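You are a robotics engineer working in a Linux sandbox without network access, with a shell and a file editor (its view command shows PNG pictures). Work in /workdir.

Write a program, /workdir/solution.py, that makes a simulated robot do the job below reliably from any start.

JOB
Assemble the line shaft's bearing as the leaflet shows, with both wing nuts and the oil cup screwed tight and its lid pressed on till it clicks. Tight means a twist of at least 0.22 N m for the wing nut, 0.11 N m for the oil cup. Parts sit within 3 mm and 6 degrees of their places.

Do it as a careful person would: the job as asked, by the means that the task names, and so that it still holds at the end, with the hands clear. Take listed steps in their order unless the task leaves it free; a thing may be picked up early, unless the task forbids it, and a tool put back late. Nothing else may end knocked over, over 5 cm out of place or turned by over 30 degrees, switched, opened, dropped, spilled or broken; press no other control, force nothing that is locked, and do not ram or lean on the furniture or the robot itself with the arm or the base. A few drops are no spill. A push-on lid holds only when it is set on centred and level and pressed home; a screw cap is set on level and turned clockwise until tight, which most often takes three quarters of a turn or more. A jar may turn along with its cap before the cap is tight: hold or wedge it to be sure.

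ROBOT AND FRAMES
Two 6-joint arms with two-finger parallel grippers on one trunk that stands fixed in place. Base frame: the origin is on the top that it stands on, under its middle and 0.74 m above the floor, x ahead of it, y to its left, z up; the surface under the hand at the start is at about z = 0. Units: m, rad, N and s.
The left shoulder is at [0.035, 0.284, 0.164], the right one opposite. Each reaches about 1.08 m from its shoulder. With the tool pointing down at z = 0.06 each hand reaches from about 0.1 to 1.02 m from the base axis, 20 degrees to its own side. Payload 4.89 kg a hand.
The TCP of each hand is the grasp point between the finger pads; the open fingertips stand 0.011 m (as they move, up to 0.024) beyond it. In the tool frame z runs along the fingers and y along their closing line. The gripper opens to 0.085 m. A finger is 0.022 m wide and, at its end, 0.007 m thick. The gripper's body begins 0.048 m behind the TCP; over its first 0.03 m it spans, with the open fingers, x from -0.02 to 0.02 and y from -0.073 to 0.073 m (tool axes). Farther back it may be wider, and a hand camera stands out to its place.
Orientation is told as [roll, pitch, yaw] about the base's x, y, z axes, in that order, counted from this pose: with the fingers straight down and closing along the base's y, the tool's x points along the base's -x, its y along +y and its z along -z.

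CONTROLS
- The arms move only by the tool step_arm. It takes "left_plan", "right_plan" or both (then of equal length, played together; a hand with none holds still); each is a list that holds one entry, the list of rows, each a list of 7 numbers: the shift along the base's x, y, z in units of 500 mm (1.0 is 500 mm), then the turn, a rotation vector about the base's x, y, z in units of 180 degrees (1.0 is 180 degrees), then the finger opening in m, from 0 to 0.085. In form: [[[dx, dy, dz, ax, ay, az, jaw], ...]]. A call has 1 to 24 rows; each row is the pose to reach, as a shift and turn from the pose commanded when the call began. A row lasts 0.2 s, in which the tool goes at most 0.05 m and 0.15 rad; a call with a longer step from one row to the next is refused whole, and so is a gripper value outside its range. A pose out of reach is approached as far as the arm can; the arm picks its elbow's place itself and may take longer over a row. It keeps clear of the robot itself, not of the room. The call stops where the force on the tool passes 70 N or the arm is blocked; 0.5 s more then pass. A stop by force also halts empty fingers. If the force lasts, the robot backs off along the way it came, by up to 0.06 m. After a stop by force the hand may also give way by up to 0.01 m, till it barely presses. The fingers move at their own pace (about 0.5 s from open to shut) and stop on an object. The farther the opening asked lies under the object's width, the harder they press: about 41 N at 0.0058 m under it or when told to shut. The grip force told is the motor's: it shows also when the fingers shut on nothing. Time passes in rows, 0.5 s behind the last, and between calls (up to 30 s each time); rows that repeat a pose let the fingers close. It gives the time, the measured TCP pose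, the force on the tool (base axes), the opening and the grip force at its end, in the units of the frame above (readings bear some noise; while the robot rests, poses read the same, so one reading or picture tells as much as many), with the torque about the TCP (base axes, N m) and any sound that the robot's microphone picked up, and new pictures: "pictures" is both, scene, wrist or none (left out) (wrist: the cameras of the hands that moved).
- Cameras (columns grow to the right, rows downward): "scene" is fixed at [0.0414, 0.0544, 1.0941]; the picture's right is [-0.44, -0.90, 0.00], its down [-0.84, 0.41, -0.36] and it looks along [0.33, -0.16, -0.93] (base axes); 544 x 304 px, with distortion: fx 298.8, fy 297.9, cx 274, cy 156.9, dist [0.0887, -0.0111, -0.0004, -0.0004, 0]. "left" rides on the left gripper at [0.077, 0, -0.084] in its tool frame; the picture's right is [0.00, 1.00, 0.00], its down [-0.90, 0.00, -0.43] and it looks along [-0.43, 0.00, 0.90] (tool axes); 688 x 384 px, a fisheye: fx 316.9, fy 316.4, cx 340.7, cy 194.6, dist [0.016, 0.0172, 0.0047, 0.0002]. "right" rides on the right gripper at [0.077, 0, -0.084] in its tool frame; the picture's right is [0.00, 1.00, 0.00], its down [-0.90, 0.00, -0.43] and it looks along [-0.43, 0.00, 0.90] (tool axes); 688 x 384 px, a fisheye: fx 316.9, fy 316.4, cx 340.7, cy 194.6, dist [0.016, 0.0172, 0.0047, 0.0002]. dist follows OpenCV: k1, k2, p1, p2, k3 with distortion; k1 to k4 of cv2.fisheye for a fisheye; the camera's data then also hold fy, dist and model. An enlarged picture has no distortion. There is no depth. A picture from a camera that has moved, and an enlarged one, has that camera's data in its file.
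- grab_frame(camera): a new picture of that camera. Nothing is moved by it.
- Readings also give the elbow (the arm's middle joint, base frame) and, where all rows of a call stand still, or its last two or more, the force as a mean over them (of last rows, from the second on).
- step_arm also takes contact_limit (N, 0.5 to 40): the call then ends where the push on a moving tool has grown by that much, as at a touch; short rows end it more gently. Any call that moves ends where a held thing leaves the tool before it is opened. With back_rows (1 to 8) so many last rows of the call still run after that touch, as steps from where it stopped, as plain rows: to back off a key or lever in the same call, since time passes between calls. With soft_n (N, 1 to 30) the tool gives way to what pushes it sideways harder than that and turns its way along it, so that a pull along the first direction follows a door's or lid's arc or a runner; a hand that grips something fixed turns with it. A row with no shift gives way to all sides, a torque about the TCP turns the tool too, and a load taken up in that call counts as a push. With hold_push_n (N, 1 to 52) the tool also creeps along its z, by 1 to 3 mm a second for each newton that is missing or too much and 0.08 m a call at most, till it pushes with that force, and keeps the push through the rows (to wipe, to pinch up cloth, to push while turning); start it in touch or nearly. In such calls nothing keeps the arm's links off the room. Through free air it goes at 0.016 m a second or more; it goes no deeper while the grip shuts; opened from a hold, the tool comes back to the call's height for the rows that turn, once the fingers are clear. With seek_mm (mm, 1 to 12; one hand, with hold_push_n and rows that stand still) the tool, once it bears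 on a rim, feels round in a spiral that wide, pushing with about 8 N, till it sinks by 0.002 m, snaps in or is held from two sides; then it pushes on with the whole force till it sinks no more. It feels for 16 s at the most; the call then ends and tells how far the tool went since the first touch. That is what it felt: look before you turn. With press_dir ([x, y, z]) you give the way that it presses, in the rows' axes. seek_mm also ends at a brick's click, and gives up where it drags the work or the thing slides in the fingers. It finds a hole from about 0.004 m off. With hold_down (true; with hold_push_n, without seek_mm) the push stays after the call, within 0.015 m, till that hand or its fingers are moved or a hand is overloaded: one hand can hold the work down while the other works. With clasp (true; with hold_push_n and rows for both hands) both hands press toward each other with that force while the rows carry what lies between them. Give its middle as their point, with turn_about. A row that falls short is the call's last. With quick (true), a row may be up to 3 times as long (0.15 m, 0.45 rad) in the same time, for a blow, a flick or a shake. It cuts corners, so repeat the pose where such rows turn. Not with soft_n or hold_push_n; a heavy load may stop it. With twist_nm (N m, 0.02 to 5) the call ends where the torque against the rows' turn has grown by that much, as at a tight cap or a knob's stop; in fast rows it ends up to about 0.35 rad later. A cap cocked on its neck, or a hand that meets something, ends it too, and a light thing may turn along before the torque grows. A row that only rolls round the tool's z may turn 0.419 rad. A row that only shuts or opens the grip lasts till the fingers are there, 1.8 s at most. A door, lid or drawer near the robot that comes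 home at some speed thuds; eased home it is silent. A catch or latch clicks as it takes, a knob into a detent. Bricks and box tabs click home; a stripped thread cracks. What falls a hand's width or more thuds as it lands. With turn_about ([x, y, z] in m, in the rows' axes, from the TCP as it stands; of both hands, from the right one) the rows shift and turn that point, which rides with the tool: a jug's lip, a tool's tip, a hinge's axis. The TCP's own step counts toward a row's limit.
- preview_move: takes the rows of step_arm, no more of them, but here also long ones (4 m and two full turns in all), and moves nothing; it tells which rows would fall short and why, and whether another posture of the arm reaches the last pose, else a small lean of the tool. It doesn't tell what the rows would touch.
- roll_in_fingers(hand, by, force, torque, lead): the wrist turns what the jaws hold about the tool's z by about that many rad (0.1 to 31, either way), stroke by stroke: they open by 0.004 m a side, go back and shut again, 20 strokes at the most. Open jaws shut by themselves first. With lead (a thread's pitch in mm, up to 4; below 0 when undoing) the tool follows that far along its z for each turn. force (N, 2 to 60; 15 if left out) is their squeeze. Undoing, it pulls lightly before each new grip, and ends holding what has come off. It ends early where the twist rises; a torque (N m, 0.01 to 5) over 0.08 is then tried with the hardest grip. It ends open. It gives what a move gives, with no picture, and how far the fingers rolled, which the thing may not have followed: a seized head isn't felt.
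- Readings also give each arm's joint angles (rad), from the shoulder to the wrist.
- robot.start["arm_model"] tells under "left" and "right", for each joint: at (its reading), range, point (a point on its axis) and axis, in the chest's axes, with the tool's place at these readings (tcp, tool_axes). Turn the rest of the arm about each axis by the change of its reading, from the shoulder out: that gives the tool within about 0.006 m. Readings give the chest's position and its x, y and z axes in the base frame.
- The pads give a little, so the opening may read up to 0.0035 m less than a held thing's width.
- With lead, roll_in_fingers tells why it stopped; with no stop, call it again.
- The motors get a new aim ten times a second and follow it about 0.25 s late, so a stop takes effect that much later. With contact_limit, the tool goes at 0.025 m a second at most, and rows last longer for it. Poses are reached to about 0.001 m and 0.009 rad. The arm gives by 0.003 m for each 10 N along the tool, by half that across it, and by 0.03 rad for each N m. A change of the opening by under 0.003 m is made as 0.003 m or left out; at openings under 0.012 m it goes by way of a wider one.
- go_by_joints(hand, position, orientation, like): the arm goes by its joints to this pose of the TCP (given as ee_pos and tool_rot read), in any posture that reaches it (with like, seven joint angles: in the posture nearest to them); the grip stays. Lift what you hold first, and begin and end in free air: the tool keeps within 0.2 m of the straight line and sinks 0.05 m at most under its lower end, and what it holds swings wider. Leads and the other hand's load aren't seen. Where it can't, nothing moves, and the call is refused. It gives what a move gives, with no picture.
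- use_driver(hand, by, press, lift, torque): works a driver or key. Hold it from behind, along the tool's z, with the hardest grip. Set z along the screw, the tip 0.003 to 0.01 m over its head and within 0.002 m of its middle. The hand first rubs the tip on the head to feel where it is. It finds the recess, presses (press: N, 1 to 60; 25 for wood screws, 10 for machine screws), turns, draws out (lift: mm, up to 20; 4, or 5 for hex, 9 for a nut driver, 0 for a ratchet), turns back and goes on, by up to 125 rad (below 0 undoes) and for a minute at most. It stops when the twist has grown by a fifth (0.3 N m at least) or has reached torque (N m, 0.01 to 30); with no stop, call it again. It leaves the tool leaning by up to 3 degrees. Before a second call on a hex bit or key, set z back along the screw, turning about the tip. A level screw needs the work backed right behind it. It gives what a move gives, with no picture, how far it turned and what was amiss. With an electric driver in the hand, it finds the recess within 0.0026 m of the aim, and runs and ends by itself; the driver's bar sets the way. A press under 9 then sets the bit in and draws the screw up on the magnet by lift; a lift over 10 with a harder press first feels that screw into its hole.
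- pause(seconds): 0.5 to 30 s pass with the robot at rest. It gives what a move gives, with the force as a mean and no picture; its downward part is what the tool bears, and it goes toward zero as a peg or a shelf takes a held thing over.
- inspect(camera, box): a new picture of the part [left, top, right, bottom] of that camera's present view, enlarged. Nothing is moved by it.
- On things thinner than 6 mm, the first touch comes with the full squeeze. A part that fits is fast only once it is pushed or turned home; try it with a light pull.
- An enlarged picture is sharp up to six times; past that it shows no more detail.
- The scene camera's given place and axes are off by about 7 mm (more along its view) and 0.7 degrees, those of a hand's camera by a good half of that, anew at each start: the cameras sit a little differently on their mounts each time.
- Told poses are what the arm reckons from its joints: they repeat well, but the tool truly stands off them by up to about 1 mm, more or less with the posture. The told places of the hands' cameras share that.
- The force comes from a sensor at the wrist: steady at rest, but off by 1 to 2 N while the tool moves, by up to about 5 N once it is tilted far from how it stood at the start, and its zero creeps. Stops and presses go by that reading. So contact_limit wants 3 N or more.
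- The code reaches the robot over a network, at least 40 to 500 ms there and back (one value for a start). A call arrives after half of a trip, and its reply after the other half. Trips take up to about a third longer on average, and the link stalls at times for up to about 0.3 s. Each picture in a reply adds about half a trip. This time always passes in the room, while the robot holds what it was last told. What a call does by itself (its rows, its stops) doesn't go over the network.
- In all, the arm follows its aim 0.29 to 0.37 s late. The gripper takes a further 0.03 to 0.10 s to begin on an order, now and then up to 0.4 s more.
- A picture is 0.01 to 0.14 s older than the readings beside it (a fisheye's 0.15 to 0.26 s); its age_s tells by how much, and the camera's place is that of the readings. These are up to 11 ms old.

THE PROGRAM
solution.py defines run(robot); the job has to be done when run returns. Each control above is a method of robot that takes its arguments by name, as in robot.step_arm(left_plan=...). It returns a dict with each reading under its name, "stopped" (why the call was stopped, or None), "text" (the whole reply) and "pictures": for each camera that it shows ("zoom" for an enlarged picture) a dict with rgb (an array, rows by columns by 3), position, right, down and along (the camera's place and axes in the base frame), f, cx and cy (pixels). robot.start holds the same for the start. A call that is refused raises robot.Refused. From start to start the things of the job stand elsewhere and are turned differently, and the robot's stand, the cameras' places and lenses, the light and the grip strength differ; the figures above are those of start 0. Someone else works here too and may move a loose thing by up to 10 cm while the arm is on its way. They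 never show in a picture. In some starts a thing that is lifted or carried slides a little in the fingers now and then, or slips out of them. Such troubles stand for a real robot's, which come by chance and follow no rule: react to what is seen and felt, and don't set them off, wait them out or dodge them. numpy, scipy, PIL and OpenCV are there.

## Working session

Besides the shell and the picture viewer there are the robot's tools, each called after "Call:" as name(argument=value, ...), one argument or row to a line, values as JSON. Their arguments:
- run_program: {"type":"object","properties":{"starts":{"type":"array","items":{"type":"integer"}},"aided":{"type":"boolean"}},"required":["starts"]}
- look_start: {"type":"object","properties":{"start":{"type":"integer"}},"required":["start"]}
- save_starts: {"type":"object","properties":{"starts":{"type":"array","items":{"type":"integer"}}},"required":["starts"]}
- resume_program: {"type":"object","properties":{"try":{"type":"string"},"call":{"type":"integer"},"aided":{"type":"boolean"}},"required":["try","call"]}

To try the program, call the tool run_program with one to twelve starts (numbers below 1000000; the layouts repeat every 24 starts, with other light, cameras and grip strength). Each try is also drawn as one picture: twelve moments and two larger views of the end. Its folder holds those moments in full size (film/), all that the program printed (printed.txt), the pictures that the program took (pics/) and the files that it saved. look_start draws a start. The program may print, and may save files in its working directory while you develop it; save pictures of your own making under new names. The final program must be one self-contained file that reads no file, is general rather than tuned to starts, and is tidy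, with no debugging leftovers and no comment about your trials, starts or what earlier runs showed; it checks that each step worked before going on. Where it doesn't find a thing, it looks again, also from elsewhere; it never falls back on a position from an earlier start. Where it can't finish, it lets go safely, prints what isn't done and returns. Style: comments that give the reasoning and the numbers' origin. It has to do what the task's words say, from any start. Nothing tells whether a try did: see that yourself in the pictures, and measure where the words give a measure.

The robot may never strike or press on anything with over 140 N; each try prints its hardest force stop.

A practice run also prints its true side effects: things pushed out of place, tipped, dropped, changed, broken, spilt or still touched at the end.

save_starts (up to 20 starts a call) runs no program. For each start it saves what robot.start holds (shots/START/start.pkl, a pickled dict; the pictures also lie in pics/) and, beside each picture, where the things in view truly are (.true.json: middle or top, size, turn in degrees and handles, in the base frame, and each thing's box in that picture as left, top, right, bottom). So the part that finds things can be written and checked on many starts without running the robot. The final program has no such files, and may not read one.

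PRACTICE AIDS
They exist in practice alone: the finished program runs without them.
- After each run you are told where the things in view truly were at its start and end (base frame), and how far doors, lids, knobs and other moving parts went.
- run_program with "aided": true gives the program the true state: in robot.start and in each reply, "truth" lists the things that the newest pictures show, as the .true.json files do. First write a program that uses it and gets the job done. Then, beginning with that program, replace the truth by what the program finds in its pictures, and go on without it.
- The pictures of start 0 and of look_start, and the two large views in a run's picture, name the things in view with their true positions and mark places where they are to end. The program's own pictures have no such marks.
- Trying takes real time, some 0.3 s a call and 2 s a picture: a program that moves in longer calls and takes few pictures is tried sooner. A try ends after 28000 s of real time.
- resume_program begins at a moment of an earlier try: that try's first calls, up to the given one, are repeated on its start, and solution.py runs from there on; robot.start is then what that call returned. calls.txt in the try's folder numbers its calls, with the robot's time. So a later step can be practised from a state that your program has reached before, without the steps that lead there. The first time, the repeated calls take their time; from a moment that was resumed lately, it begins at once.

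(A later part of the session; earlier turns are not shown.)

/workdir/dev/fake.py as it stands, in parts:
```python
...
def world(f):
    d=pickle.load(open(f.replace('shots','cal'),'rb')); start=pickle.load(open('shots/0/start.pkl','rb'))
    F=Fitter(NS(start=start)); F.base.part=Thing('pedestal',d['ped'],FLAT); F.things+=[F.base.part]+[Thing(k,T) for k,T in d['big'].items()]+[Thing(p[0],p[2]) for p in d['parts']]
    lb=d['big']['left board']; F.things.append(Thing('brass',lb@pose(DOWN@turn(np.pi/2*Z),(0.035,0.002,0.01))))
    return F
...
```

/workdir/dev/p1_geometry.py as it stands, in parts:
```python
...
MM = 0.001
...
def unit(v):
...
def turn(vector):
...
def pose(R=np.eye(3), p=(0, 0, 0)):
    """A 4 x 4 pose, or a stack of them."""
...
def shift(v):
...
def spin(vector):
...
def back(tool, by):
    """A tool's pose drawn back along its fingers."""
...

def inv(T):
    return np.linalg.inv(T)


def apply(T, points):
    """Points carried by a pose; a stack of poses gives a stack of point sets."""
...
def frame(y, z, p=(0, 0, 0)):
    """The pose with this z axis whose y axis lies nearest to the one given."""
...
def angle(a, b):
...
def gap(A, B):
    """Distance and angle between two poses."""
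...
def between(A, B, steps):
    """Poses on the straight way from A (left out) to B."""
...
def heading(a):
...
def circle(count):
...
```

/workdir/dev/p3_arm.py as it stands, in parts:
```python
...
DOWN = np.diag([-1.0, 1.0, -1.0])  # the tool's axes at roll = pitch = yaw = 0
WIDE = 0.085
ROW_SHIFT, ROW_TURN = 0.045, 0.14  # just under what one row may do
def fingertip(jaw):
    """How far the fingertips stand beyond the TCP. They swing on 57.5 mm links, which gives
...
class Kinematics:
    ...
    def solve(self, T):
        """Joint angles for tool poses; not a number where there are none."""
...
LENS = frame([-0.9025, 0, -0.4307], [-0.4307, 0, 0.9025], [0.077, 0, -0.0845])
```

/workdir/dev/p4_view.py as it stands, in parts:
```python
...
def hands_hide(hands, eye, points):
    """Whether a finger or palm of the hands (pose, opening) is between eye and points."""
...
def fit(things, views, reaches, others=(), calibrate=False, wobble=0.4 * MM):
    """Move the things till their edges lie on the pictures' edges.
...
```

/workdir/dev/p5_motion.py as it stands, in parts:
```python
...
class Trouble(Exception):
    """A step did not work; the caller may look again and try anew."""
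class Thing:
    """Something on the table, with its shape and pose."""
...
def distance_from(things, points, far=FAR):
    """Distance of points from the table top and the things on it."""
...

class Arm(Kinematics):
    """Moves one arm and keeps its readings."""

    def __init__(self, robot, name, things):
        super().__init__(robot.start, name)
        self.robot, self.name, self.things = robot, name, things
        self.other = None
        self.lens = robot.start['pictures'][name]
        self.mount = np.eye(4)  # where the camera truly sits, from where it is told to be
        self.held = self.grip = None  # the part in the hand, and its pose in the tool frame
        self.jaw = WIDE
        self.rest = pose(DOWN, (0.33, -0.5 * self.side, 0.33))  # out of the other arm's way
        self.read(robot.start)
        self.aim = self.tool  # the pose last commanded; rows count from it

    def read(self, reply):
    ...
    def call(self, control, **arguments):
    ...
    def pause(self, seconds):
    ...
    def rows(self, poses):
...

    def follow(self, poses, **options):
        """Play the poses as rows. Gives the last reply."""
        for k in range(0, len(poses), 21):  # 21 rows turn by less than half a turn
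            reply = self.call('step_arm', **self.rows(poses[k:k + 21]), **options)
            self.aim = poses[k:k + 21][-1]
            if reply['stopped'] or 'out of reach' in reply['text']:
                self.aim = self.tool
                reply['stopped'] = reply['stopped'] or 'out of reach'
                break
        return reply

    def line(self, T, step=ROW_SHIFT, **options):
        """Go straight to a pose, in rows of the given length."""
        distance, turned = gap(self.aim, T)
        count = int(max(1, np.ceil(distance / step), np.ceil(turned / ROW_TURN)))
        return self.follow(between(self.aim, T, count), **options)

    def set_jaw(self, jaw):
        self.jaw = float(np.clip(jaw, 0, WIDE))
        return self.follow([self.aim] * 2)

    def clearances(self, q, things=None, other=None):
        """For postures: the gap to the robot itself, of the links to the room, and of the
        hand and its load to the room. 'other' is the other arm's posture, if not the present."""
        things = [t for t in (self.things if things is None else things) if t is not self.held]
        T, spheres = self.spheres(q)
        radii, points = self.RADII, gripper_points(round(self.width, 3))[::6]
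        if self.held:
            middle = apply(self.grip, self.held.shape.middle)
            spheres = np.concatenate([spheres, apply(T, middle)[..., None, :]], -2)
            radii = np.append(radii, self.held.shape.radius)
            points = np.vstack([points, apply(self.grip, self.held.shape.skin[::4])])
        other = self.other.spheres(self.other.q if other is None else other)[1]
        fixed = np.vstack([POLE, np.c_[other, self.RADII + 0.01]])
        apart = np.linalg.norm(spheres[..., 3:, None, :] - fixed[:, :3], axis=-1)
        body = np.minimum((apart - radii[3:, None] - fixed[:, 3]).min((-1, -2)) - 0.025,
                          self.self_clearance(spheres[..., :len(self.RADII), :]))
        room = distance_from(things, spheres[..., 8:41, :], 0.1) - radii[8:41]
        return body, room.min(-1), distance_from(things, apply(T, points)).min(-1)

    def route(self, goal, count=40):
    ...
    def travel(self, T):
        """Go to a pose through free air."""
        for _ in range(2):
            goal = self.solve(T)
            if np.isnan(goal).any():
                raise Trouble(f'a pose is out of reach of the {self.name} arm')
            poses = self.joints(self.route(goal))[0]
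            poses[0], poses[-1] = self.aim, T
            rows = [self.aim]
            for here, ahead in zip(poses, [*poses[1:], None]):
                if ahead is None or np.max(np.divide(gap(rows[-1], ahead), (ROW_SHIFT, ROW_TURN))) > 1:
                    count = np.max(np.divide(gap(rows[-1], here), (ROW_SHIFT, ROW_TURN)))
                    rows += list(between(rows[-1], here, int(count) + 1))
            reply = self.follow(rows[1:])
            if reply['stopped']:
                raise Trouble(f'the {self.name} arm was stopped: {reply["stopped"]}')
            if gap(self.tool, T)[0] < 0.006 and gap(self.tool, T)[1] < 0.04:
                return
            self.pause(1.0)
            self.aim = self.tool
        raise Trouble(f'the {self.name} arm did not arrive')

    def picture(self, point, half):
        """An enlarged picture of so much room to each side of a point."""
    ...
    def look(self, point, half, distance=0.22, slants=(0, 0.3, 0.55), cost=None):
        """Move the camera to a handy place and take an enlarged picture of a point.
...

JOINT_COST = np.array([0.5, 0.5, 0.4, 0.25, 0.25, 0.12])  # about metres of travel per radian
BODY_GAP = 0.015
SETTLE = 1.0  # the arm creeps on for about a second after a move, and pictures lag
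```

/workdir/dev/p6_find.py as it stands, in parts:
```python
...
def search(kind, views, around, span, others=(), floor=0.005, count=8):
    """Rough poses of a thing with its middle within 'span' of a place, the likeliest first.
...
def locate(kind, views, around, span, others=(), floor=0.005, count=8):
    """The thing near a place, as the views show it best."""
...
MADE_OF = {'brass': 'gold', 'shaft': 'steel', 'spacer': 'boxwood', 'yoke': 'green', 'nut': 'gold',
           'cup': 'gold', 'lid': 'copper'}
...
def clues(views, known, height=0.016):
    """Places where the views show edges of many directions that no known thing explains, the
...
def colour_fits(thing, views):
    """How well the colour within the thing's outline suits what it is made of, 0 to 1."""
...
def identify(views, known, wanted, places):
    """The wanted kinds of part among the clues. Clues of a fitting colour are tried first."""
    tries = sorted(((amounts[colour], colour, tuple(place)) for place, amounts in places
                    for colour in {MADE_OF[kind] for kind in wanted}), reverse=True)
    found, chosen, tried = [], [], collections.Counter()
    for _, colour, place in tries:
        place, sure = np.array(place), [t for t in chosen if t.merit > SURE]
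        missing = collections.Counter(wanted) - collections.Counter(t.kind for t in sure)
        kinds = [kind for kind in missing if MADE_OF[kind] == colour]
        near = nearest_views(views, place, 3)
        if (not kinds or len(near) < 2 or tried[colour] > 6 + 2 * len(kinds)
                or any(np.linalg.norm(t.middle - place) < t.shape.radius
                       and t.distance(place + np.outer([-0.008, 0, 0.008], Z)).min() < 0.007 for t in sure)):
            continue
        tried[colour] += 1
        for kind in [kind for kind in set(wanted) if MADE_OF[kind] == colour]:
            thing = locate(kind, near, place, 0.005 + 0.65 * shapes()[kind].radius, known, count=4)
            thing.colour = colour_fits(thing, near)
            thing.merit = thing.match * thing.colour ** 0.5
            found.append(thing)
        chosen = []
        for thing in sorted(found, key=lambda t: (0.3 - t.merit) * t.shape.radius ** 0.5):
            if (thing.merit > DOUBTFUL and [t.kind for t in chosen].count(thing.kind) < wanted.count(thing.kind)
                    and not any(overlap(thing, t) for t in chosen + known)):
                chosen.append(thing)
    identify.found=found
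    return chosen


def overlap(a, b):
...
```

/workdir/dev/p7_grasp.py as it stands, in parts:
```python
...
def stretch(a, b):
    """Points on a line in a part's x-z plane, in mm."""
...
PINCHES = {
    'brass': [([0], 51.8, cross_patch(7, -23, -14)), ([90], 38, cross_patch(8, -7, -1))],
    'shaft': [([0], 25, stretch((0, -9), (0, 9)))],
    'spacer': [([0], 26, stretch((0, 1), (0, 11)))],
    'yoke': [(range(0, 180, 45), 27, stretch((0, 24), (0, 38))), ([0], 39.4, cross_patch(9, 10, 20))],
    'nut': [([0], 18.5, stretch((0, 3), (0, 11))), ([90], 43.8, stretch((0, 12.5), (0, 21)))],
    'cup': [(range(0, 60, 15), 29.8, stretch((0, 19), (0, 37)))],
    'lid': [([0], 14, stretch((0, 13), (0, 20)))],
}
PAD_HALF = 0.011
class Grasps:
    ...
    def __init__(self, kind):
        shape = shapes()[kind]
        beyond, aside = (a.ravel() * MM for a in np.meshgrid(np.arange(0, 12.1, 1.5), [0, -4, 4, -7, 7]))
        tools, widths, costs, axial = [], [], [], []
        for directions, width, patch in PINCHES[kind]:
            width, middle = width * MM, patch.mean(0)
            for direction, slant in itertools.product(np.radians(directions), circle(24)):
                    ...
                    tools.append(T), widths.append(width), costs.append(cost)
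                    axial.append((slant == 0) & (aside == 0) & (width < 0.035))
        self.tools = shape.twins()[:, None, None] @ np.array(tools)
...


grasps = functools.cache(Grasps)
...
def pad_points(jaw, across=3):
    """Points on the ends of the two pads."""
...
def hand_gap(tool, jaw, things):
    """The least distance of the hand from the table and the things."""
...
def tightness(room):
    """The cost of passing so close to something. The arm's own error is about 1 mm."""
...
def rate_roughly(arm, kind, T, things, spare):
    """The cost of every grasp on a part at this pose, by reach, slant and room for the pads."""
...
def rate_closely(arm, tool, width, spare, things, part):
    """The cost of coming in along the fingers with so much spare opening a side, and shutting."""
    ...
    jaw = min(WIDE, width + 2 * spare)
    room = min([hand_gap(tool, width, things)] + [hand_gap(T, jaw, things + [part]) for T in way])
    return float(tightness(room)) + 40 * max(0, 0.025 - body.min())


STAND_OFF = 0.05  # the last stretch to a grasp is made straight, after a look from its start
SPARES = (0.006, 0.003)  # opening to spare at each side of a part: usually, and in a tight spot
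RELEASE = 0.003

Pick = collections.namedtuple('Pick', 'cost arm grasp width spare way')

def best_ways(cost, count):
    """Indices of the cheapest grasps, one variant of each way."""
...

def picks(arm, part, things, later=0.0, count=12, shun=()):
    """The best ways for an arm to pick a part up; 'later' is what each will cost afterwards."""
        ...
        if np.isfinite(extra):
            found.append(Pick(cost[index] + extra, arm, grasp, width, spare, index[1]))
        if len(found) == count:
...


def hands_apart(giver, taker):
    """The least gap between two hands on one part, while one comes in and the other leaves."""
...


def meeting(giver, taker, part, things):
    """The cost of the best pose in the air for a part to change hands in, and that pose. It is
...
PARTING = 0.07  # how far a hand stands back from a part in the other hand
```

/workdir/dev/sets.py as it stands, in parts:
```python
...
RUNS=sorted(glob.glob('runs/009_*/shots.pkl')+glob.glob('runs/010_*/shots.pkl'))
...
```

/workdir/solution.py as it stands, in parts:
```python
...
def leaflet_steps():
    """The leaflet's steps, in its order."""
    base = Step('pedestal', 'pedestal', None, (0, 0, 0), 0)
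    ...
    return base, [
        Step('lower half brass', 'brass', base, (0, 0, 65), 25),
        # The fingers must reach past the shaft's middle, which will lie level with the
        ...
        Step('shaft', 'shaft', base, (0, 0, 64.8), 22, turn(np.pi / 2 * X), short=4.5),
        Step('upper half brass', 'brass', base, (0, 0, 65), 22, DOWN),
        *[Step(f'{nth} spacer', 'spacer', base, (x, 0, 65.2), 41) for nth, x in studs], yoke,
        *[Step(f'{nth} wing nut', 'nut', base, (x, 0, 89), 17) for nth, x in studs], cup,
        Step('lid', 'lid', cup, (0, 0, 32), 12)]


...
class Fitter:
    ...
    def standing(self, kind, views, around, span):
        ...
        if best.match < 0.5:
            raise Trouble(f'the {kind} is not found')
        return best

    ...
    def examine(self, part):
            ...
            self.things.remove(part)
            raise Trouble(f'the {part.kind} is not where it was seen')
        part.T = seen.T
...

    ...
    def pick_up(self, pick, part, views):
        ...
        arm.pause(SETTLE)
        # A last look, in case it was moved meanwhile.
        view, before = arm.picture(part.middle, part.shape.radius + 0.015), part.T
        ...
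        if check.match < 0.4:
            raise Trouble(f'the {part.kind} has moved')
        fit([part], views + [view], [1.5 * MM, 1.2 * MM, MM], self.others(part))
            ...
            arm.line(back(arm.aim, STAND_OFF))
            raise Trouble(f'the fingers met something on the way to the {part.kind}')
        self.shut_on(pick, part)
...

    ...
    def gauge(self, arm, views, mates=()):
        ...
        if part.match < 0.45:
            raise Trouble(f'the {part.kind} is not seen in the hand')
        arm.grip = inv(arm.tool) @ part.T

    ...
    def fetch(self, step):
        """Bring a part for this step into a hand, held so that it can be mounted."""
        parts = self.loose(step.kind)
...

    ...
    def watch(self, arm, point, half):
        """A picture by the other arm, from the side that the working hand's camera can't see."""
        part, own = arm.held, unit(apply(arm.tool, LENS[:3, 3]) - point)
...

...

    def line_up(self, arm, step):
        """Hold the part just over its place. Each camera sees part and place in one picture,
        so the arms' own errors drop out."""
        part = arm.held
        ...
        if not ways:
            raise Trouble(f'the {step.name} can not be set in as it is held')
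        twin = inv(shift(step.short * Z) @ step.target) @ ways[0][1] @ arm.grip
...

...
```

```bash
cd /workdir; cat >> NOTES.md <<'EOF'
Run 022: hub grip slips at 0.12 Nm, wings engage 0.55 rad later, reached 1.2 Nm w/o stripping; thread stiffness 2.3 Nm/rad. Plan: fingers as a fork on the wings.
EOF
python - <<'EOF'
s=open('dev/p6_find.py').read()
s=s.replace('''            thing.colour = colour_fits(thing, near)
            thing.merit = thing.match * thing.colour ** 0.5
''','''            thing.merit = thing.match * colour_fits(thing, near) ** 0.5
''').replace("    identify.found=found\n","")
open('dev/p6_find.py','w').write(s)

s=open('dev/p7_grasp.py').read()
s=s.replace("'lid': [([0], 14, stretch((0, 13), (0, 20)))],","'lid': [([0], 14, stretch((0, 13), (0, 20))), ([0], 32, stretch((0, 6.5), (0, 8.5)))],")
s=s.replace("axial.append((slant == 0) & (aside == 0) & (width < 0.035))","axial.append((slant == 0) & (aside == 0) & (width == PINCHES[kind][0][1] * MM))")
s=s.replace('''Pick = collections.namedtuple('Pick', 'cost arm grasp width spare way')''','''Pick = collections.namedtuple('Pick', 'cost arm grasp width spare')''')
s=s.replace("found.append(Pick(cost[index] + extra, arm, grasp, width, spare, index[1]))","found.append(Pick(cost[index] + extra, arm, grasp, width, spare))")
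a=s.index("def picks(arm"); b=s.index("def hands_apart")
s=s[:a]+'''def shunning(tools, failed):
    """The cost of coming as a try did that failed."""
    return sum(1.5 * np.exp(-np.square(tools - tool)[..., :3, :3].sum((-1, -2)) / 0.3) for tool in failed)


def checked(arm, part, things, candidates, count):
    """The first few of the candidates (cost, grasp, width) that the whole arm has room for."""
    found = []
    for cost, grasp, width in candidates:
        extra, spare = min((rate_closely(arm, part.T @ grasp, width, s, things, part), s) for s in SPARES)
        if np.isfinite(extra):
            found.append(Pick(cost + extra, arm, grasp, width, spare))
        if len(found) == count:
            break
    return sorted(found, key=lambda pick: pick.cost)


def picks(arm, part, things, failed, later, count):
    """The best ways for an arm to pick a part up; 'later' is what each will cost afterwards."""
    table = grasps(part.kind)
    cost = rate_roughly(arm, part.kind, part.T, things, SPARES[1]) + later
    cost += shunning(part.T @ table.tools, failed)
    return checked(arm, part, things, [(cost[k], table.tools[k], table.width[k[1]])
                                       for k in best_ways(cost, 150)], count)


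def rough_picks(arm, part, things, failed):
    """Any pinches that will lift a part out of a tight spot, worked out from its shape: the
    pads must meet it at two opposite places that lie well within their faces."""
    points = apply(part.T, part.shape.points[::1 + len(part.shape.points) // 900]) - part.middle
    downs = [np.sin(s) * heading(a) - np.cos(s) * Z for s in (0, 0.25, 0.5) for a in circle(8 if s else 1)]
    aside, deep = (a.reshape(-1, 1) * MM for a in np.meshgrid(np.arange(-12, 13, 3), np.arange(4, 24)))
    found = []
    for T in frame(heading(circle(24))[:, None], downs, part.middle).reshape(-1, 4, 4):
        x, y, z = (points @ T[:3, :3]).T
        tip = z.min() + deep
        within = np.minimum(PAD_HALF - np.abs(x - aside), tip - z)
        spots, reach, inset = [], [], []
        for side in (-y, y):
            out = np.where(within > 0, side, -1)
            touching = out > out.max(1, keepdims=True) - 0.4 * MM
            spots.append(touching @ np.c_[x, z] / touching.sum(1, keepdims=True))
            reach.append(out.max(1))
            inset.append(np.where(touching, within, 0).max(1))
        width, inset = np.round(sum(reach), 3), np.minimum(*inset)
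        skew = np.linalg.norm(spots[0] - spots[1], axis=1) / np.maximum(width, MM)
        good = (inset > 1.5 * MM) & (skew < 0.3) & (width > 0.004) & (width < 0.07)
        cost = 4 * skew + 20 * np.abs(sum(spots)[:, 0]) + 2 * tightness(inset) + angle(T[:3, 2], -Z) ** 2
        for k in np.flatnonzero(good)[np.argsort(cost[good])]:
            tool = T @ shift([aside[k, 0], (reach[1][k] - reach[0][k]) / 2, tip[k, 0] - fingertip(width[k])])
            pads = np.vstack([pad_points(width[k]), pad_points(width[k] + 2 * SPARES[1])])
            extra = tightness(distance_from(things, apply(tool, pads), 0.005).min())
            if np.isfinite(extra):
                found.append((cost[k] + extra + shunning(tool, failed), inv(part.T) @ tool, width[k]))
                break
    return checked(arm, part, things, sorted(found, key=lambda f: f[0])[:100], 5)


'''+s[b:]
open('dev/p7_grasp.py','w').write(s)

s=open('dev/p1_geometry.py').read()
s=s.replace('''def inv(T):''','''def screwed(T, axis, by, pitch=0.0):
    """A pose turned clockwise about the plumb line through a point, sinking as on a thread."""
    by = np.asarray(by)[..., None]
    return shift(axis - by * pitch / (2 * np.pi) * Z) @ spin(-by * Z) @ shift(-axis) @ T


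def inv(T):''')
open('dev/p1_geometry.py','w').write(s)
EOF
cat > dev/p8_job.py <<'EOF'


# -------------------------------------------------------------------- the job

class Step:
    """One part and where it goes: on which step's part, and at which pose (mm) in its frame.
    It comes straight down from 'hover' above that, and the first grip ends 'short' of it."""

    def __init__(self, name, kind, on, place, hover, attitude=np.eye(3), short=0):
        self.name, self.kind, self.on = name, kind, on
        self.place, self.hover, self.short = pose(attitude, np.array(place) * MM), hover * MM, short * MM
        self.part, self.done = None, False

    @property
    def target(self):
        return self.on.part.T @ self.place

    def above(self, height):
        return shift(height * Z) @ self.target


def leaflet_steps():
    """The leaflet's steps, in its order."""
    base = Step('pedestal', 'pedestal', None, (0, 0, 0), 0)
    yoke = Step('yoke', 'yoke', base, (0, 0, 77.2), 29)
    cup = Step('oil cup', 'cup', yoke, (0, 0, 32.3), 11, short=5.5)
    studs = (('first', -60), ('second', 60))
    return base, [
        Step('lower half brass', 'brass', base, (0, 0, 65), 25),
        # The fingers must reach past the shaft's middle, which will lie level with the
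        # brass's top. So it is let go just above its groove.
        Step('shaft', 'shaft', base, (0, 0, 64.8), 22, turn(np.pi / 2 * X), short=4.5),
        Step('upper half brass', 'brass', base, (0, 0, 65), 22, DOWN),
        *[Step(f'{nth} spacer', 'spacer', base, (x, 0, 65.2), 41) for nth, x in studs], yoke,
        *[Step(f'{nth} wing nut', 'nut', base, (x, 0, 89), 17, short=10.5) for nth, x in studs], cup,
        Step('lid', 'lid', cup, (0, 0, 32), 12, short=4)]


TIGHT = {'nut': 0.22, 'cup': 0.11}  # N m, from the task
PITCH = 1.5 * MM  # as counted on the studs
FIRM = 0.014  # asked for so much less than a thing's width, the jaws give their full force
FLAT = (1e-3, 1e-3, 0.2, 0.03, 0.03, 3e-4)  # the leeway of what stands flat on the table
STEADY = (1e-3, 1e-3, 0.01, 0.002, 0.002, 3e-4)  # and once it has been measured
SEATED = (0.01, 0.01, 0.02, 0.0015, 0.0015, 0.001)  # the leeway of a mounted part
CLEAR = 0.52  # the match of a part seen close up; a wrong pose or part gives less
FORK = 0.024  # the opening at which the fingers straddle a nut's hub
SLACK = 0.7  # how far they then turn before their edges meet its wings
SWEEP = np.pi + SLACK + 0.4  # the wrist's turn for one stroke and for tightening at its end


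class Lookout:
    """Knows where things are, and keeps that up to date."""

    def __init__(self, robot):
        self.things = []
        self.arms = left, right = [Arm(robot, name, self.things) for name in ('left', 'right')]
        left.other, right.other = right, left
        self.base, self.steps = leaflet_steps()
        self.surveys, self.stale = 0, True

    def others(self, thing):
        return [t for t in self.things if t is not thing]

    def assembly(self):
        return [s.part for s in (self.base, *self.steps) if s.part]

    def loose(self, kind):
        return [t for t in self.things if t.kind == kind and t not in self.assembly()]

    def nearest_arm(self, thing):
        return min(self.arms, key=lambda a: np.linalg.norm(a.base - thing.middle))

    def ride_along(self):
        """What is mounted goes where the pedestal goes."""
        for step in self.steps:
            if step.part:
                twins = step.target @ step.part.shape.twins(60)
                if step.kind in TIGHT:
                    twins = step.target @ spin(circle(120)[:, None] * Z)
                step.part.T = min(twins, key=lambda T: gap(T, step.part.T)[1])

    def aim_camera(self, arm, eye, at, yaw, half):
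        arm.jaw = WIDE
        arm.travel(frame(heading(np.array(yaw)), at - eye, eye) @ inv(LENS))
        arm.pause(SETTLE)
        return arm.picture(at, half)

    def overview(self, arm):
        """Wide pictures of the arm's half of the table, from above everything on it. Each new
        survey looks from somewhere else."""
        views, mirror = [], np.array([1, -arm.side, 1])
        aside = 0.05 * heading(np.array(2.1 * self.surveys)) * bool(self.surveys)
        for eye, at, yaw in (((0.28, 0.40), (0.30, 0.38), 0), ((0.40, 0.30), (0.33, 0.31), -1.57),
                             ((0.34, 0.04), (0.31, 0.06), -2.4), ((0.22, 0.12), (0.36, 0.12), 0.3)):
            with contextlib.suppress(Trouble):
                views.append(self.aim_camera(arm, (np.r_[eye, 0.42] + aside) * mirror,
                                             (np.r_[at, 0] + aside) * mirror, -arm.side * yaw, 1.0))
        return views

    def place_standing(self, kind, views, around, span):
        """Find a large thing that stands flat on the table, and enter it."""
        known = [t for t in self.things if t.kind == kind]
        poses = search(kind, views, np.array(around), span, floor=0, count=4) + [t.T for t in known]
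        found = [Thing(kind, shift(-T[2, 3] * Z) @ T, FLAT) for T in poses]
        for thing in found:
            # The cameras may sit some millimetres off their given places.
            fit([thing], views, np.array([20, 16, 12, 10, 8, 6, 4, 3, 3]) * MM, wobble=3 * MM)
        best = max(found, key=lambda t: t.match)
        if best.match < 0.5:
            raise Trouble(f'the {kind} is not found')
        if not known:
            self.things.append(best)
            return best
        known[0].T = min(best.T @ best.shape.twins(), key=lambda T: gap(T, known[0].T)[1])
        return known[0]

    def survey(self):
        """Find everything on the table, and the cameras' true mounts from the pedestal."""
        wide, near = [], []
        try:
            for arm in self.arms:
                arm.other.park()
                views = self.overview(arm)
                if not wide:
                    self.base.part = self.place_standing('pedestal', views[-2:], (0.3, 0), 0.22)
                    self.ride_along()
                    self.place_standing('leaflet', views, (0.56, 0), 0.24)
                self.place_standing(arm.name + ' board', views, (0.3, -0.28 * arm.side), 0.2)
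                middle = self.base.part.middle
                for sight, yaw in (((0.5, 0, -1), 0), ((0, 0, -1), 1.4), ((0, -0.8, -1), -1.57)):
                    eye = middle - 0.28 * unit(sight) * (1, -arm.side, 1)
                    with contextlib.suppress(Trouble):
                        near.append(self.aim_camera(arm, eye, middle, -arm.side * yaw, 0.135))
                wide += views
        finally:
            self.surveys += 1
        pedestal = self.base.part
        pedestal.leeway = FLAT
        fit([pedestal], near, np.array([12, 10, 8, 6, 5, 4, 3, 3, 2, 2, 1.5, 1.5, 1.2, 1.2, 1.2]) * MM,
            self.assembly(), calibrate=len(self.assembly()) == 1)
        self.ride_along()
        standing = [t for t in self.things if t.kind not in MADE_OF]
        fit([t for t in standing if t is not pedestal], wide, np.array([10, 8, 6, 4, 3, 3]) * MM)
        for thing in standing:
            thing.leeway = STEADY
        self.things[:] = standing + self.assembly()[1:]
        feet = [(arm.base[:2], 0.085) for arm in self.arms] + [((0, 0), 0.11)]
        places = [clue for clue in clues(wide, self.things)
                  if all(np.linalg.norm(clue[0][:2] - at) > radius for at, radius in feet)]
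        self.things += identify(wide, self.things, [s.kind for s in self.steps if not s.part], places)
        self.stale = False

    def glance(self, arm):
        """Make sure that the tall things, which the arms steer round, still stand where they did."""
        arm.other.park()
        tall = [Thing(t.kind, t.T, STEADY) for t in self.things if t.kind in ('pedestal', 'leaflet')]
        at = np.mean([t.T[:3, 3] for t in tall], 0) - 0.05 * X
        view = self.aim_camera(arm, np.array([0.27, at[1] - 0.1 * arm.side, 0.45]), at, 0.0, 1.0)
        fit(tall, [view], np.array([6, 5, 4, 3, 3]) * MM, self.assembly()[1:], wobble=MM)
        print('   glance', [round(t.match, 2) for t in tall])
        self.stale = min(t.match for t in tall) < 0.45

    def two_looks(self, arm, point, half, slants):
        """Close pictures from two sides."""
        arm.other.park()
        arm.jaw = WIDE
        first = arm.look(point, half, slants=slants)
        return [first, arm.look(point, half, slants=slants, cost=lambda tools: 10.0 * (
            angle(apply(tools, LENS[:3, 3]) - point, first.eye - point) < 0.5))]

    def examine(self, part):
        """Measure closely how a loose part lies. One that isn't there is struck off."""
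        middle, others = part.middle, self.others(part)
        floor = max(0.005, apply(part.T, part.shape.skin)[:, 2].min())
        views = self.two_looks(self.nearest_arm(part), middle, part.shape.radius + 0.03, (0, 0.3, 0.55))
        for span in (0.014, 0.035):
            seen = locate(part.kind, views, middle, span, others, floor)
            print('   examine', part.kind, span, round(seen.match, 2), np.round(seen.middle, 4), np.round(np.degrees(angle(seen.T[:3, 2], Z))))
            if seen.match > CLEAR and not any(overlap(seen, t) for t in others):
                part.T = seen.T
                # Where a board's edge runs matters to a millimetre if the fingers pass by it.
                beside = [t for t in others if 'board' in t.kind and t.distance(part.middle) < 0.04]
                fit([part, *beside], views, np.array([3, 2, 1.5, 1.2, 1, 1]) * MM, self.things)
                return views
        self.things.remove(part)
        raise Trouble(f'the {part.kind} is not where it was')

    def gauge(self, arm, views, mate=None):
        """Measure how the part lies in the hand, where it may have turned or slid; and from the
        same pictures where its mate is."""
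        part, tried = arm.held, []
        pad = shift((fingertip(arm.span) - 0.006) * Z)
        moves = [np.eye(4)] + [move(by * sign) for move, by in (
            (spin, 0.15 * Y), (shift, 0.004 * Z), (shift, 0.005 * X), (spin, 0.25 * Z), (spin, 0.35 * Y),
            (shift, 0.008 * Z)) for sign in (1, -1)]
        for move in moves:
            tried.append(Thing(part.kind, arm.tool @ pad @ move @ inv(pad) @ arm.grip))
            fit(tried[-1:], views, np.array([4, 3, 2.5, 2, 1.5, 1.2]) * MM, self.others(part))
            if tried[-1].match > 0.7:
                break
        part.T = max(tried, key=lambda t: t.match).T
        fit([part] + [mate] * bool(mate), views, np.array([3, 2.5, 2, 1.5, 1.2, 0.9, 0.9]) * MM, self.things)
        if mate and mate.match < 0.4:
            self.stale = True
            raise Trouble(f'the {mate.kind} is not where it was')
        if part.match < 0.45:
            raise Trouble(f'the {part.kind} is not seen in the hand')
        arm.grip = inv(arm.tool) @ part.T

    def verify(self, arm, step):
        """Whether the step's part is seen in its place, within the task's 3 mm and 6 degrees
        less a margin for what the cameras may miss."""
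        part, mate = step.part, step.on.part
        self.ride_along()
        views = self.two_looks(arm, part.middle, max(part.shape.radius + 0.02, 0.05), (0.55, 0.8))
        turns = circle(24)[:24 // part.shape.fold] if step.kind in TIGHT else [0]
        tried = [Thing(step.kind, shift(up * Z) @ part.T @ spin(a * Z)) for a in turns for up in (0, 0.005)]
        for thing in tried:
            fit([thing], views, np.array([5, 4, 3, 2, 1.5, 1.2]) * MM, self.others(part))
        part.T, part.leeway = max((t.match, k, t.T, t.leeway) for k, t in enumerate(tried))[2:]
        fit([part, mate], views, np.array([2.5, 2, 1.5, 1.2, 1, 1]) * MM, self.things)
        off = np.linalg.norm(part.middle - apply(step.target, part.shape.middle))
        tilt = min(gap(part.T, T)[1] for T in step.target @ part.shape.twins(120))
        if step.kind in TIGHT:
            tilt = angle(part.T[:3, 2], step.target[:3, 2])
        print('   verify', round(part.match, 2), round(mate.match, 2), np.round((part.middle - apply(step.target, part.shape.middle)) * 1000, 1), round(tilt, 3))
        if part.match < 0.45 or off > 2.4 * MM or tilt > np.radians(5):
            return False
        part.leeway = SEATED
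        self.ride_along()
        return True


class Handler(Lookout):
    """Picks parts up, passes them from hand to hand and puts them down."""

    def __init__(self, robot):
        super().__init__(robot)
        self.failed = []  # the tool's poses in this step's earlier picks

    def wound_up(self, arm, tool, axis, things):
        """The cost of the best roll about a screw's axis to begin strokes from, and the tool there."""
        tools = screwed(tool, axis, circle(32))
        q = arm.solve(tools)
        valid = ~np.isnan(q).any(1)
        room = np.full(32, -1.0)
        body, links, _ = arm.clearances(q[valid], things, arm.other.solve(arm.other.rest))
        room[valid] = np.minimum(body, links - 0.01)
        strokes = (np.arange(32)[:, None] + np.arange(int(SWEEP / circle(32)[1]) + 2)) % 32
        rolls, room = q[strokes, 5], room[strokes].min(1)
        cost = 40 * np.maximum(0, 0.03 - room) + 0.1 * np.abs(rolls).max(1)
        cost = np.where((room > 0) & (np.abs(np.diff(rolls)) < 1).all(1), cost, np.inf)
        return cost.min(), tools[cost.argmin()]

    def placing(self, arm, step, part, grip, width):
        """The cost of the best tool pose that sets the part, held so, in its place; and that pose."""
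        ghost, things = Thing(step.kind, step.above(step.short)), self.others(part)
        tools = ghost.T @ part.shape.twins() @ inv(grip)
        # The camera should face away from the other arm, which watches from the far side.
        costs = 0.1 * np.abs(arm.solve(tools)[:, 5]) + 0.4 * (1 + arm.side * tools[:, 1, 0])
        ways = sorted(((c, T) for c, T in zip(costs, tools) if c < np.inf), key=lambda way: way[0])
        if step.kind in TIGHT:
            ways = [self.wound_up(arm, tools[0], ghost.T[:3, 3], things)]
        found = [(np.inf, None)]
        for cost, tool in ways:
            ghost.T = tool @ grip
            cost += rate_closely(arm, tool, width, RELEASE, things, ghost)
            if cost < np.inf and not np.isnan(arm.solve(shift((step.hover + 0.05) * Z) @ tool)).any():
                found.append((cost, tool))
            if len(found) > 3:
                break
        return min(found, key=lambda way: way[0])

    def plan(self, step, part):
        """The pick and, if the part has to change hands, the second grasp and where; or None."""
        table, things, plans, later = grasps(step.kind), self.others(part), [], {}
        for arm in self.arms:
            cost = rate_roughly(arm, step.kind, step.above(step.short), things, RELEASE).min(0)
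            # What is turned or pressed home has to be held along its axis.
            later[arm] = np.where(table.axial | (step.kind not in (*TIGHT, 'lid')), cost, np.inf)
            far = 3 * np.linalg.norm(arm.base - part.middle)
            for pick in picks(arm, part, things, self.failed, later[arm] - np.minimum(table.cost, 9), 5):
                cost = pick.cost + far + self.placing(arm, step, part, inv(pick.grasp), pick.width)[0]
                plans.append((cost, pick, None, None))
        if min((plan[0] for plan in plans), default=np.inf) > 6.5:
            near = self.nearest_arm(part)
            plans += (self.plan_passes(near, step, part, later[near.other])
                      or self.plan_passes(near.other, step, part, later[near]))
        best = min(plans, key=lambda plan: plan[0], default=[np.inf])
        return best[1:] if best[0] < np.inf else None

    def plan_passes(self, arm, step, part, later):
        """Plans in which this arm picks the part up and the other mounts it."""
        table, things = grasps(step.kind), self.others(part)
        takers = []
        for _, w, v in best_ways(later[None], 5):
            cost = later[w, v] + self.placing(arm.other, step, part, inv(table.tools[0, w, v]), table.width[w])[0]
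            takers += [Pick(cost, arm.other, T, table.width[w], SPARES[1])
                       for T in table.tools[:, w, v] if cost < np.inf]
        if not takers:
            return []

        def crowding(spread):
            return np.where(spread > 1.4, 0.5 * (spread - 2.2) ** 2, np.inf)

        spreads = angle(table.tools[:, :, :1, None, :3, 2], np.array([t.grasp[:3, 2] for t in takers]))
        pairs, plans = [], []
        for giver in picks(arm, part, things, self.failed, crowding(spreads).min(-1), 16):
            for taker in takers:
                cost = giver.cost + taker.cost + crowding(angle(giver.grasp[:3, 2], taker.grasp[:3, 2]))
                if cost < np.inf and (room := hands_apart(giver, taker)) > 1.5 * MM:
                    pairs.append((cost + tightness(room), giver, taker))
        for cost, giver, taker in sorted(pairs, key=lambda pair: pair[0])[:12]:
            extra, where = meeting(giver, taker, part, things)
            if where is not None:
                plans.append((cost + extra + 2, giver, taker, where))
            if len(plans) == 3:
                break
        return plans

    def take(self, pick, part, tool):
        """Come in along the fingers, feeling for anything in the way, and shut them on the part."""
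        arm = pick.arm
        arm.set_jaw(pick.width + 2 * pick.spare)
        arm.line(back(tool, 0.025), 0.01)
        if arm.line(tool, 0.003, contact_limit=6)['stopped']:
            if gap(arm.aim, tool)[0] > 0.002:
                arm.withdraw()
                raise Trouble(f'the fingers met something on the way to the {part.kind}')
            arm.line(back(arm.aim, 0.7 * MM))
        arm.set_jaw(pick.width - FIRM)
        arm.pause(0.5)
        # The pads' give takes up to 3.5 mm off the reading.
        if not -0.0045 < arm.width - pick.width < 0.003 or arm.width < 0.002:
            arm.set_jaw(max(arm.width, pick.width) + 2 * pick.spare)
            arm.withdraw()
            raise Trouble(f'the fingers did not shut on the {part.kind} as they should')
        arm.held, arm.grip, arm.span = part, inv(pick.grasp), pick.width

    def pick_up(self, pick, part, views):
        arm = pick.arm
        arm.other.park()
        self.failed.append(part.T @ pick.grasp)
        arm.jaw = WIDE
        arm.travel(back(part.T @ pick.grasp, STAND_OFF))
        arm.pause(SETTLE)
        # A last look, in case it was moved meanwhile.
        view, before = arm.picture(part.middle, part.shape.radius + 0.015), part.T
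        check = Thing(part.kind, part.T, (0.02,) * 3 + (0.001,) * 3)
        fit([check], [view], [2 * MM, 1.5 * MM, MM], self.others(part))
        print('   last look', round(check.match, 2))
        if check.match < 0.4:
            raise Trouble(f'the {part.kind} has moved')
        fit([part], views + [view], [1.5 * MM, 1.2 * MM, MM], self.others(part))
        self.take(pick, part, shift(part.middle - apply(before, part.shape.middle)) @ before @ pick.grasp)
        arm.carry(shift(0.04 * Z) @ arm.aim, 0.008)

    def hand_over(self, giver, taker, where):
        a, b, part = giver.arm, taker.arm, giver.arm.held
        a.travel(where @ giver.grasp)
        b.jaw = WIDE
        b.travel(back(where @ taker.grasp, PARTING))
        for away in (PARTING, 0.03):
            b.line(back(part.T @ taker.grasp, away), 0.01)
            b.pause(SETTLE)
            self.gauge(a, [arm.picture(part.middle, part.shape.radius + 0.015) for arm in (a, b)])
            room = hands_apart(giver._replace(grasp=inv(a.grip)), taker)
            print('   hand over', round(part.match, 2), np.round(np.array(gap(inv(a.grip), giver.grasp)) * 1000), round(room * 1000, 1))
            if room < 0:
                b.withdraw()
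                raise Trouble(f'the {part.kind} has slid in the fingers')
            if away == PARTING:
                a.carry(where @ inv(a.grip))
                b.set_jaw(taker.width + 2 * SPARES[0])
        self.take(taker, part, part.T @ taker.grasp)
        a.held = None
        a.set_jaw(giver.width + 2 * SPARES[0])
        a.withdraw(PARTING)

    def put_down(self, arm):
        """Lay what the hand holds on a free, flat spot."""
        part, things = arm.held, self.others(arm.held)
        arm.other.park()
        spots = np.array(list(itertools.product(np.arange(0.2, 0.5, 0.02), -arm.side * np.arange(0, 0.43, 0.02),
                                                (0, 0.01))))
        disc = np.concatenate([r * heading(circle(24)) for r in np.arange(0, part.shape.radius + 0.03, 0.008)])
        flat = np.abs(distance_from(things, spots[:, None] + disc + 0.006 * Z) - 0.006).max(1) < 0.002
        spots = spots[flat][np.argsort(np.linalg.norm(spots[flat] - (0.36, -0.25 * arm.side, 0), axis=1))]
        attitudes = [arm.aim[:3, :3]] * bool(angle(arm.aim[:3, 2], -Z) < 1.0) + [DOWN]
        for R, spot, yaw in itertools.product(attitudes, spots[:30], (0, 0.8, -0.8, 1.6, -1.6, 2.4, -2.4, 3.1)):
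            tool = pose(turn(yaw * Z) @ R)
            low = apply(tool, np.vstack([apply(arm.grip, part.shape.skin), pad_points(arm.span)]))[:, 2].min()
            tool[:3, 3] = spot - np.r_[apply(tool @ arm.grip, part.shape.middle)[:2], low]
            if rate_closely(arm, shift(0.003 * Z) @ tool, arm.span, SPARES[0], things, None) < 0.5:
                arm.travel(shift(0.03 * Z) @ tool)
                arm.line(shift(-0.002 * Z) @ tool, 0.003, contact_limit=5)
                arm.let_go(SPARES[0])
                return
        raise Trouble(f'there is no free spot for the {part.kind}')

    def fetch(self, step):
        """Bring a part for this step into a hand, held so that it can be mounted."""
        if self.loose(step.kind) and not self.stale:
            self.glance(self.nearest_arm(self.loose(step.kind)[0]))
        if self.stale or not self.loose(step.kind):
            self.survey()
        if not self.loose(step.kind):
            raise Trouble(f'no {step.kind} is found')
        part = min(self.loose(step.kind),
                   key=lambda t: angle(t.T[:3, 2], step.target[:3, 2]) * (not t.shape.flips))
        views = self.examine(part)
        plan = self.plan(step, part)
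        if not plan:
            arm = self.nearest_arm(part)
            for pick in rough_picks(arm, part, self.others(part), self.failed)[:1]:
                self.pick_up(pick, part, views)
                self.put_down(arm)
            raise Trouble(f'the {part.kind} lay where it could not be taken for mounting')
        pick, taker, where = plan
        print('   plan', pick.arm.name, round(pick.cost, 1), pick.width, pick.spare, taker and taker.width)
        self.pick_up(pick, part, views)
        if taker:
            self.hand_over(pick, taker, where)
        return (taker or pick).arm


class Fitter(Handler):
    """Mounts the parts."""

    def watch(self, arm, point, half):
        """A picture by the other arm, from the side that the working hand's camera can't see."""
        part, own = arm.held, unit(apply(arm.tool, LENS[:3, 3]) - point)
        skin = apply(part.T, part.shape.skin[::4])

        def cost(tools):
            eyes = apply(tools, LENS[:3, 3])
            hidden = [hands_hide([(arm.tool, arm.width)], eye, skin).mean() for eye in eyes]
            return 1.5 * np.abs(unit(eyes - point) @ own) + 2 * np.array(hidden)
        arm.other.jaw = WIDE
        return arm.other.look(point, half, 0.25, (0.8, 1.0, 1.2), cost)

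    def line_up(self, arm, step):
        """Hold the part just over its place. Each camera sees part and place in one picture,
        so the arms' own errors drop out."""
        part = arm.held
        tool = self.placing(arm, step, part, arm.grip, arm.span)[1]
        if tool is None:
            raise Trouble(f'the {step.name} can not be set in as it is held')
        twin = inv(step.above(step.short)) @ tool @ arm.grip
        # The first look is from above the whole assembly, in case that was moved meanwhile.
        top = max(apply(t.T, t.shape.skin)[:, 2].max() for t in self.assembly())
        height = max(step.hover, top - apply(step.target, part.shape.skin)[:, 2].min()) + 0.008
        arm.other.park()
        arm.travel(step.above(height) @ twin @ inv(arm.grip))
        for n in range(4):
            place = apply(step.target, part.shape.middle)
            point = (part.middle + place) / 2
            half = max(part.shape.radius + 0.015, 0.04) + np.linalg.norm(point - place)
            if n:
                arm.pause(SETTLE)
            views = [arm.other.picture(point, half) if n else self.watch(arm, point, half),
                     arm.picture(point, half)]
            self.gauge(arm, views, step.on.part)
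            if step.on is self.base:
                self.ride_along()
            tool = step.above(step.hover) @ twin @ inv(arm.grip)
            off, tilt = gap(part.T, tool @ arm.grip)
            print('   line up', n, round(part.match, 2), round(step.on.part.match, 2), round(off * 1000, 1), round(tilt * 1000))
            # The aim is moved by what is missing, as the arm stands a little off its aim.
            arm.carry(tool @ inv(arm.tool) @ arm.aim, 0.01)
            if off < MM and tilt < 0.025:
                return

    def lower(self, arm, step):
        """Take the part straight down, feeling round if it catches on a rim. Gives how far
        above its place it stays."""
        def above():
            return arm.held.middle[2] - apply(step.target, arm.held.shape.middle)[2]

        for n in range(3):
            if n < 2:
                arm.line(shift((step.short - above() - MM) * Z) @ arm.aim, 0.002, contact_limit=6)
            else:
                arm.follow([arm.aim] * 5, hold_push_n=8, seek_mm=3, press_dir=[0, 0, -1])
            arm.check_load()
            print('   lower', n, round((above() - step.short) * 1000, 1), arm.force)
            if above() < step.short + 1.5 * MM:
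                break
        return above()

    def set_in(self, arm, step):
        """Mount a part that only has to be laid in its place."""
        # Guided by seat or stud, it may sink the last millimetres by itself.
        if self.lower(arm, step) > step.short + 0.005:
            arm.carry(shift(step.hover * Z) @ arm.aim, 0.005)
            raise Trouble(f'the {step.name} does not go in')
        step.part = arm.held
        arm.let_go()

    def stroke(self, arm, axis, by, twist, step=0.2):
        """Turn clockwise along the thread. Gives whether the twist rose on the way."""
        count = int(np.ceil(by / step))
        reply = arm.follow(screwed(arm.aim, axis, np.arange(1, count + 1) * by / count, PITCH), twist_nm=twist)
        return 'torque' in (reply['stopped'] or '')

    def start_thread(self, arm, step):
        """Set a screwed part on, give it half a turn and try it with a light pull."""
        part = arm.held
        self.lower(arm, step)
        arm.other.park()
        axis = part.T[:3, 3]
        arm.line(shift(-0.7 * MM * Z) @ arm.aim)
        self.stroke(arm, axis, np.pi, TIGHT[step.kind])
        before = arm.tool[2, 3]
        if arm.width > arm.span - 0.005:
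            arm.line(shift(0.005 * Z) @ arm.aim, 0.001, contact_limit=3)
        print('   pulled', arm.tool[2, 3] - before)
        if arm.tool[2, 3] > before + 0.003:
            arm.carry(shift(step.hover * Z) @ arm.aim, 0.005)
            raise Trouble(f'the thread of the {step.name} does not take')
        step.part = part
        arm.let_go()

    def tighten(self, arm, axis, zero, goal, most):
        """Turn on in small steps, reading the twist at rest. Gives the highest reading."""
        highest = 0.0
        for _ in range(int(most / 0.04)):
            arm.follow([screwed(arm.aim, axis, 0.04)] * 4)
            highest = max(highest, arm.torque[2] - zero)
            print('     twist', round(arm.torque[2] - zero, 2), arm.width)
            if highest > goal:
                break
        return highest

    def screw_nut(self, arm, step):
        """Run a wing nut down and tighten it. The pads would slip on it, so the fingers stay
        open round its hub and push the wings like a fork, half a turn at a stroke."""
        axis, height = step.target[:3, 3], step.short - PITCH / 2
        arm.other.park()
        # The fingertips reach to 6 mm above the nut's foot; its wings are 25 mm high.
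        cost, start = self.wound_up(arm, pose(DOWN, axis + (0.006 + fingertip(FORK)) * Z), axis, self.assembly() + self.loose('leaflet'))
        if cost == np.inf:
            raise Trouble(f'the wrist has no room to turn the {step.name}')
        arm.jaw = FORK
        arm.travel(shift((step.short + 0.024) * Z) @ start)
        lead = 0.0
        for _ in range(26):
            down = screwed(shift(height * Z) @ start, axis, lead)
            arm.line(shift(0.024 * Z) @ down, turning=0.4)
            arm.line(down, 0.004, contact_limit=5)
            if arm.tool[2, 3] > down[2, 3] + 0.004:  # it came down on the wings
                arm.line(shift(0.024 * Z) @ down)
                lead = (lead + 0.8) % 3.2
                continue
            zero = arm.torque[2]
            if self.stroke(arm, axis, np.pi + SLACK - lead, 0.15):
                # Twice the asked twist covers the sensor's noise and the thread's friction.
                twist = self.tighten(arm, axis, zero, 2 * TIGHT['nut'], 0.5)
            else:
                twist = 0.0
            arm.line(screwed(arm.aim, axis, -0.3))
            arm.line(shift(0.026 * Z) @ arm.aim)
            if twist > 2 * TIGHT['nut']:
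                return
            height, lead = max(0.0, height - PITCH / 2), 0.0
        raise Trouble(f'the {step.name} does not get tight')

    def screw_cup(self, arm, step):
        axis = step.target[:3, 3]
        arm.other.park()
        cost, start = self.wound_up(arm, pose(DOWN, axis + (0.021 + fingertip(0.03)) * Z), axis, self.assembly() + self.loose('leaflet'))
        arm.jaw = 0.04
        arm.travel(shift(0.03 * Z) @ start)
        height = step.short - PITCH / 2
        for _ in range(20):
            arm.line(shift(height * Z) @ start, 0.005, turning=0.4)
            arm.pause(0.5)
            zero = arm.torque[2]
            arm.set_jaw(0.03 - FIRM)
            twist = 0.0
            if self.stroke(arm, axis, np.pi, 0.08) or height == 0:
                twist = self.tighten(arm, axis, zero, 2 * TIGHT['cup'], 0.5)
            arm.set_jaw(0.04)
            if twist > 1.3 * TIGHT['cup']:
                arm.withdraw()
                return
            height = max(0.0, height - PITCH / 2)
        arm.withdraw()
        raise Trouble('the oil cup does not get tight')

    def press_lid(self, arm, step):
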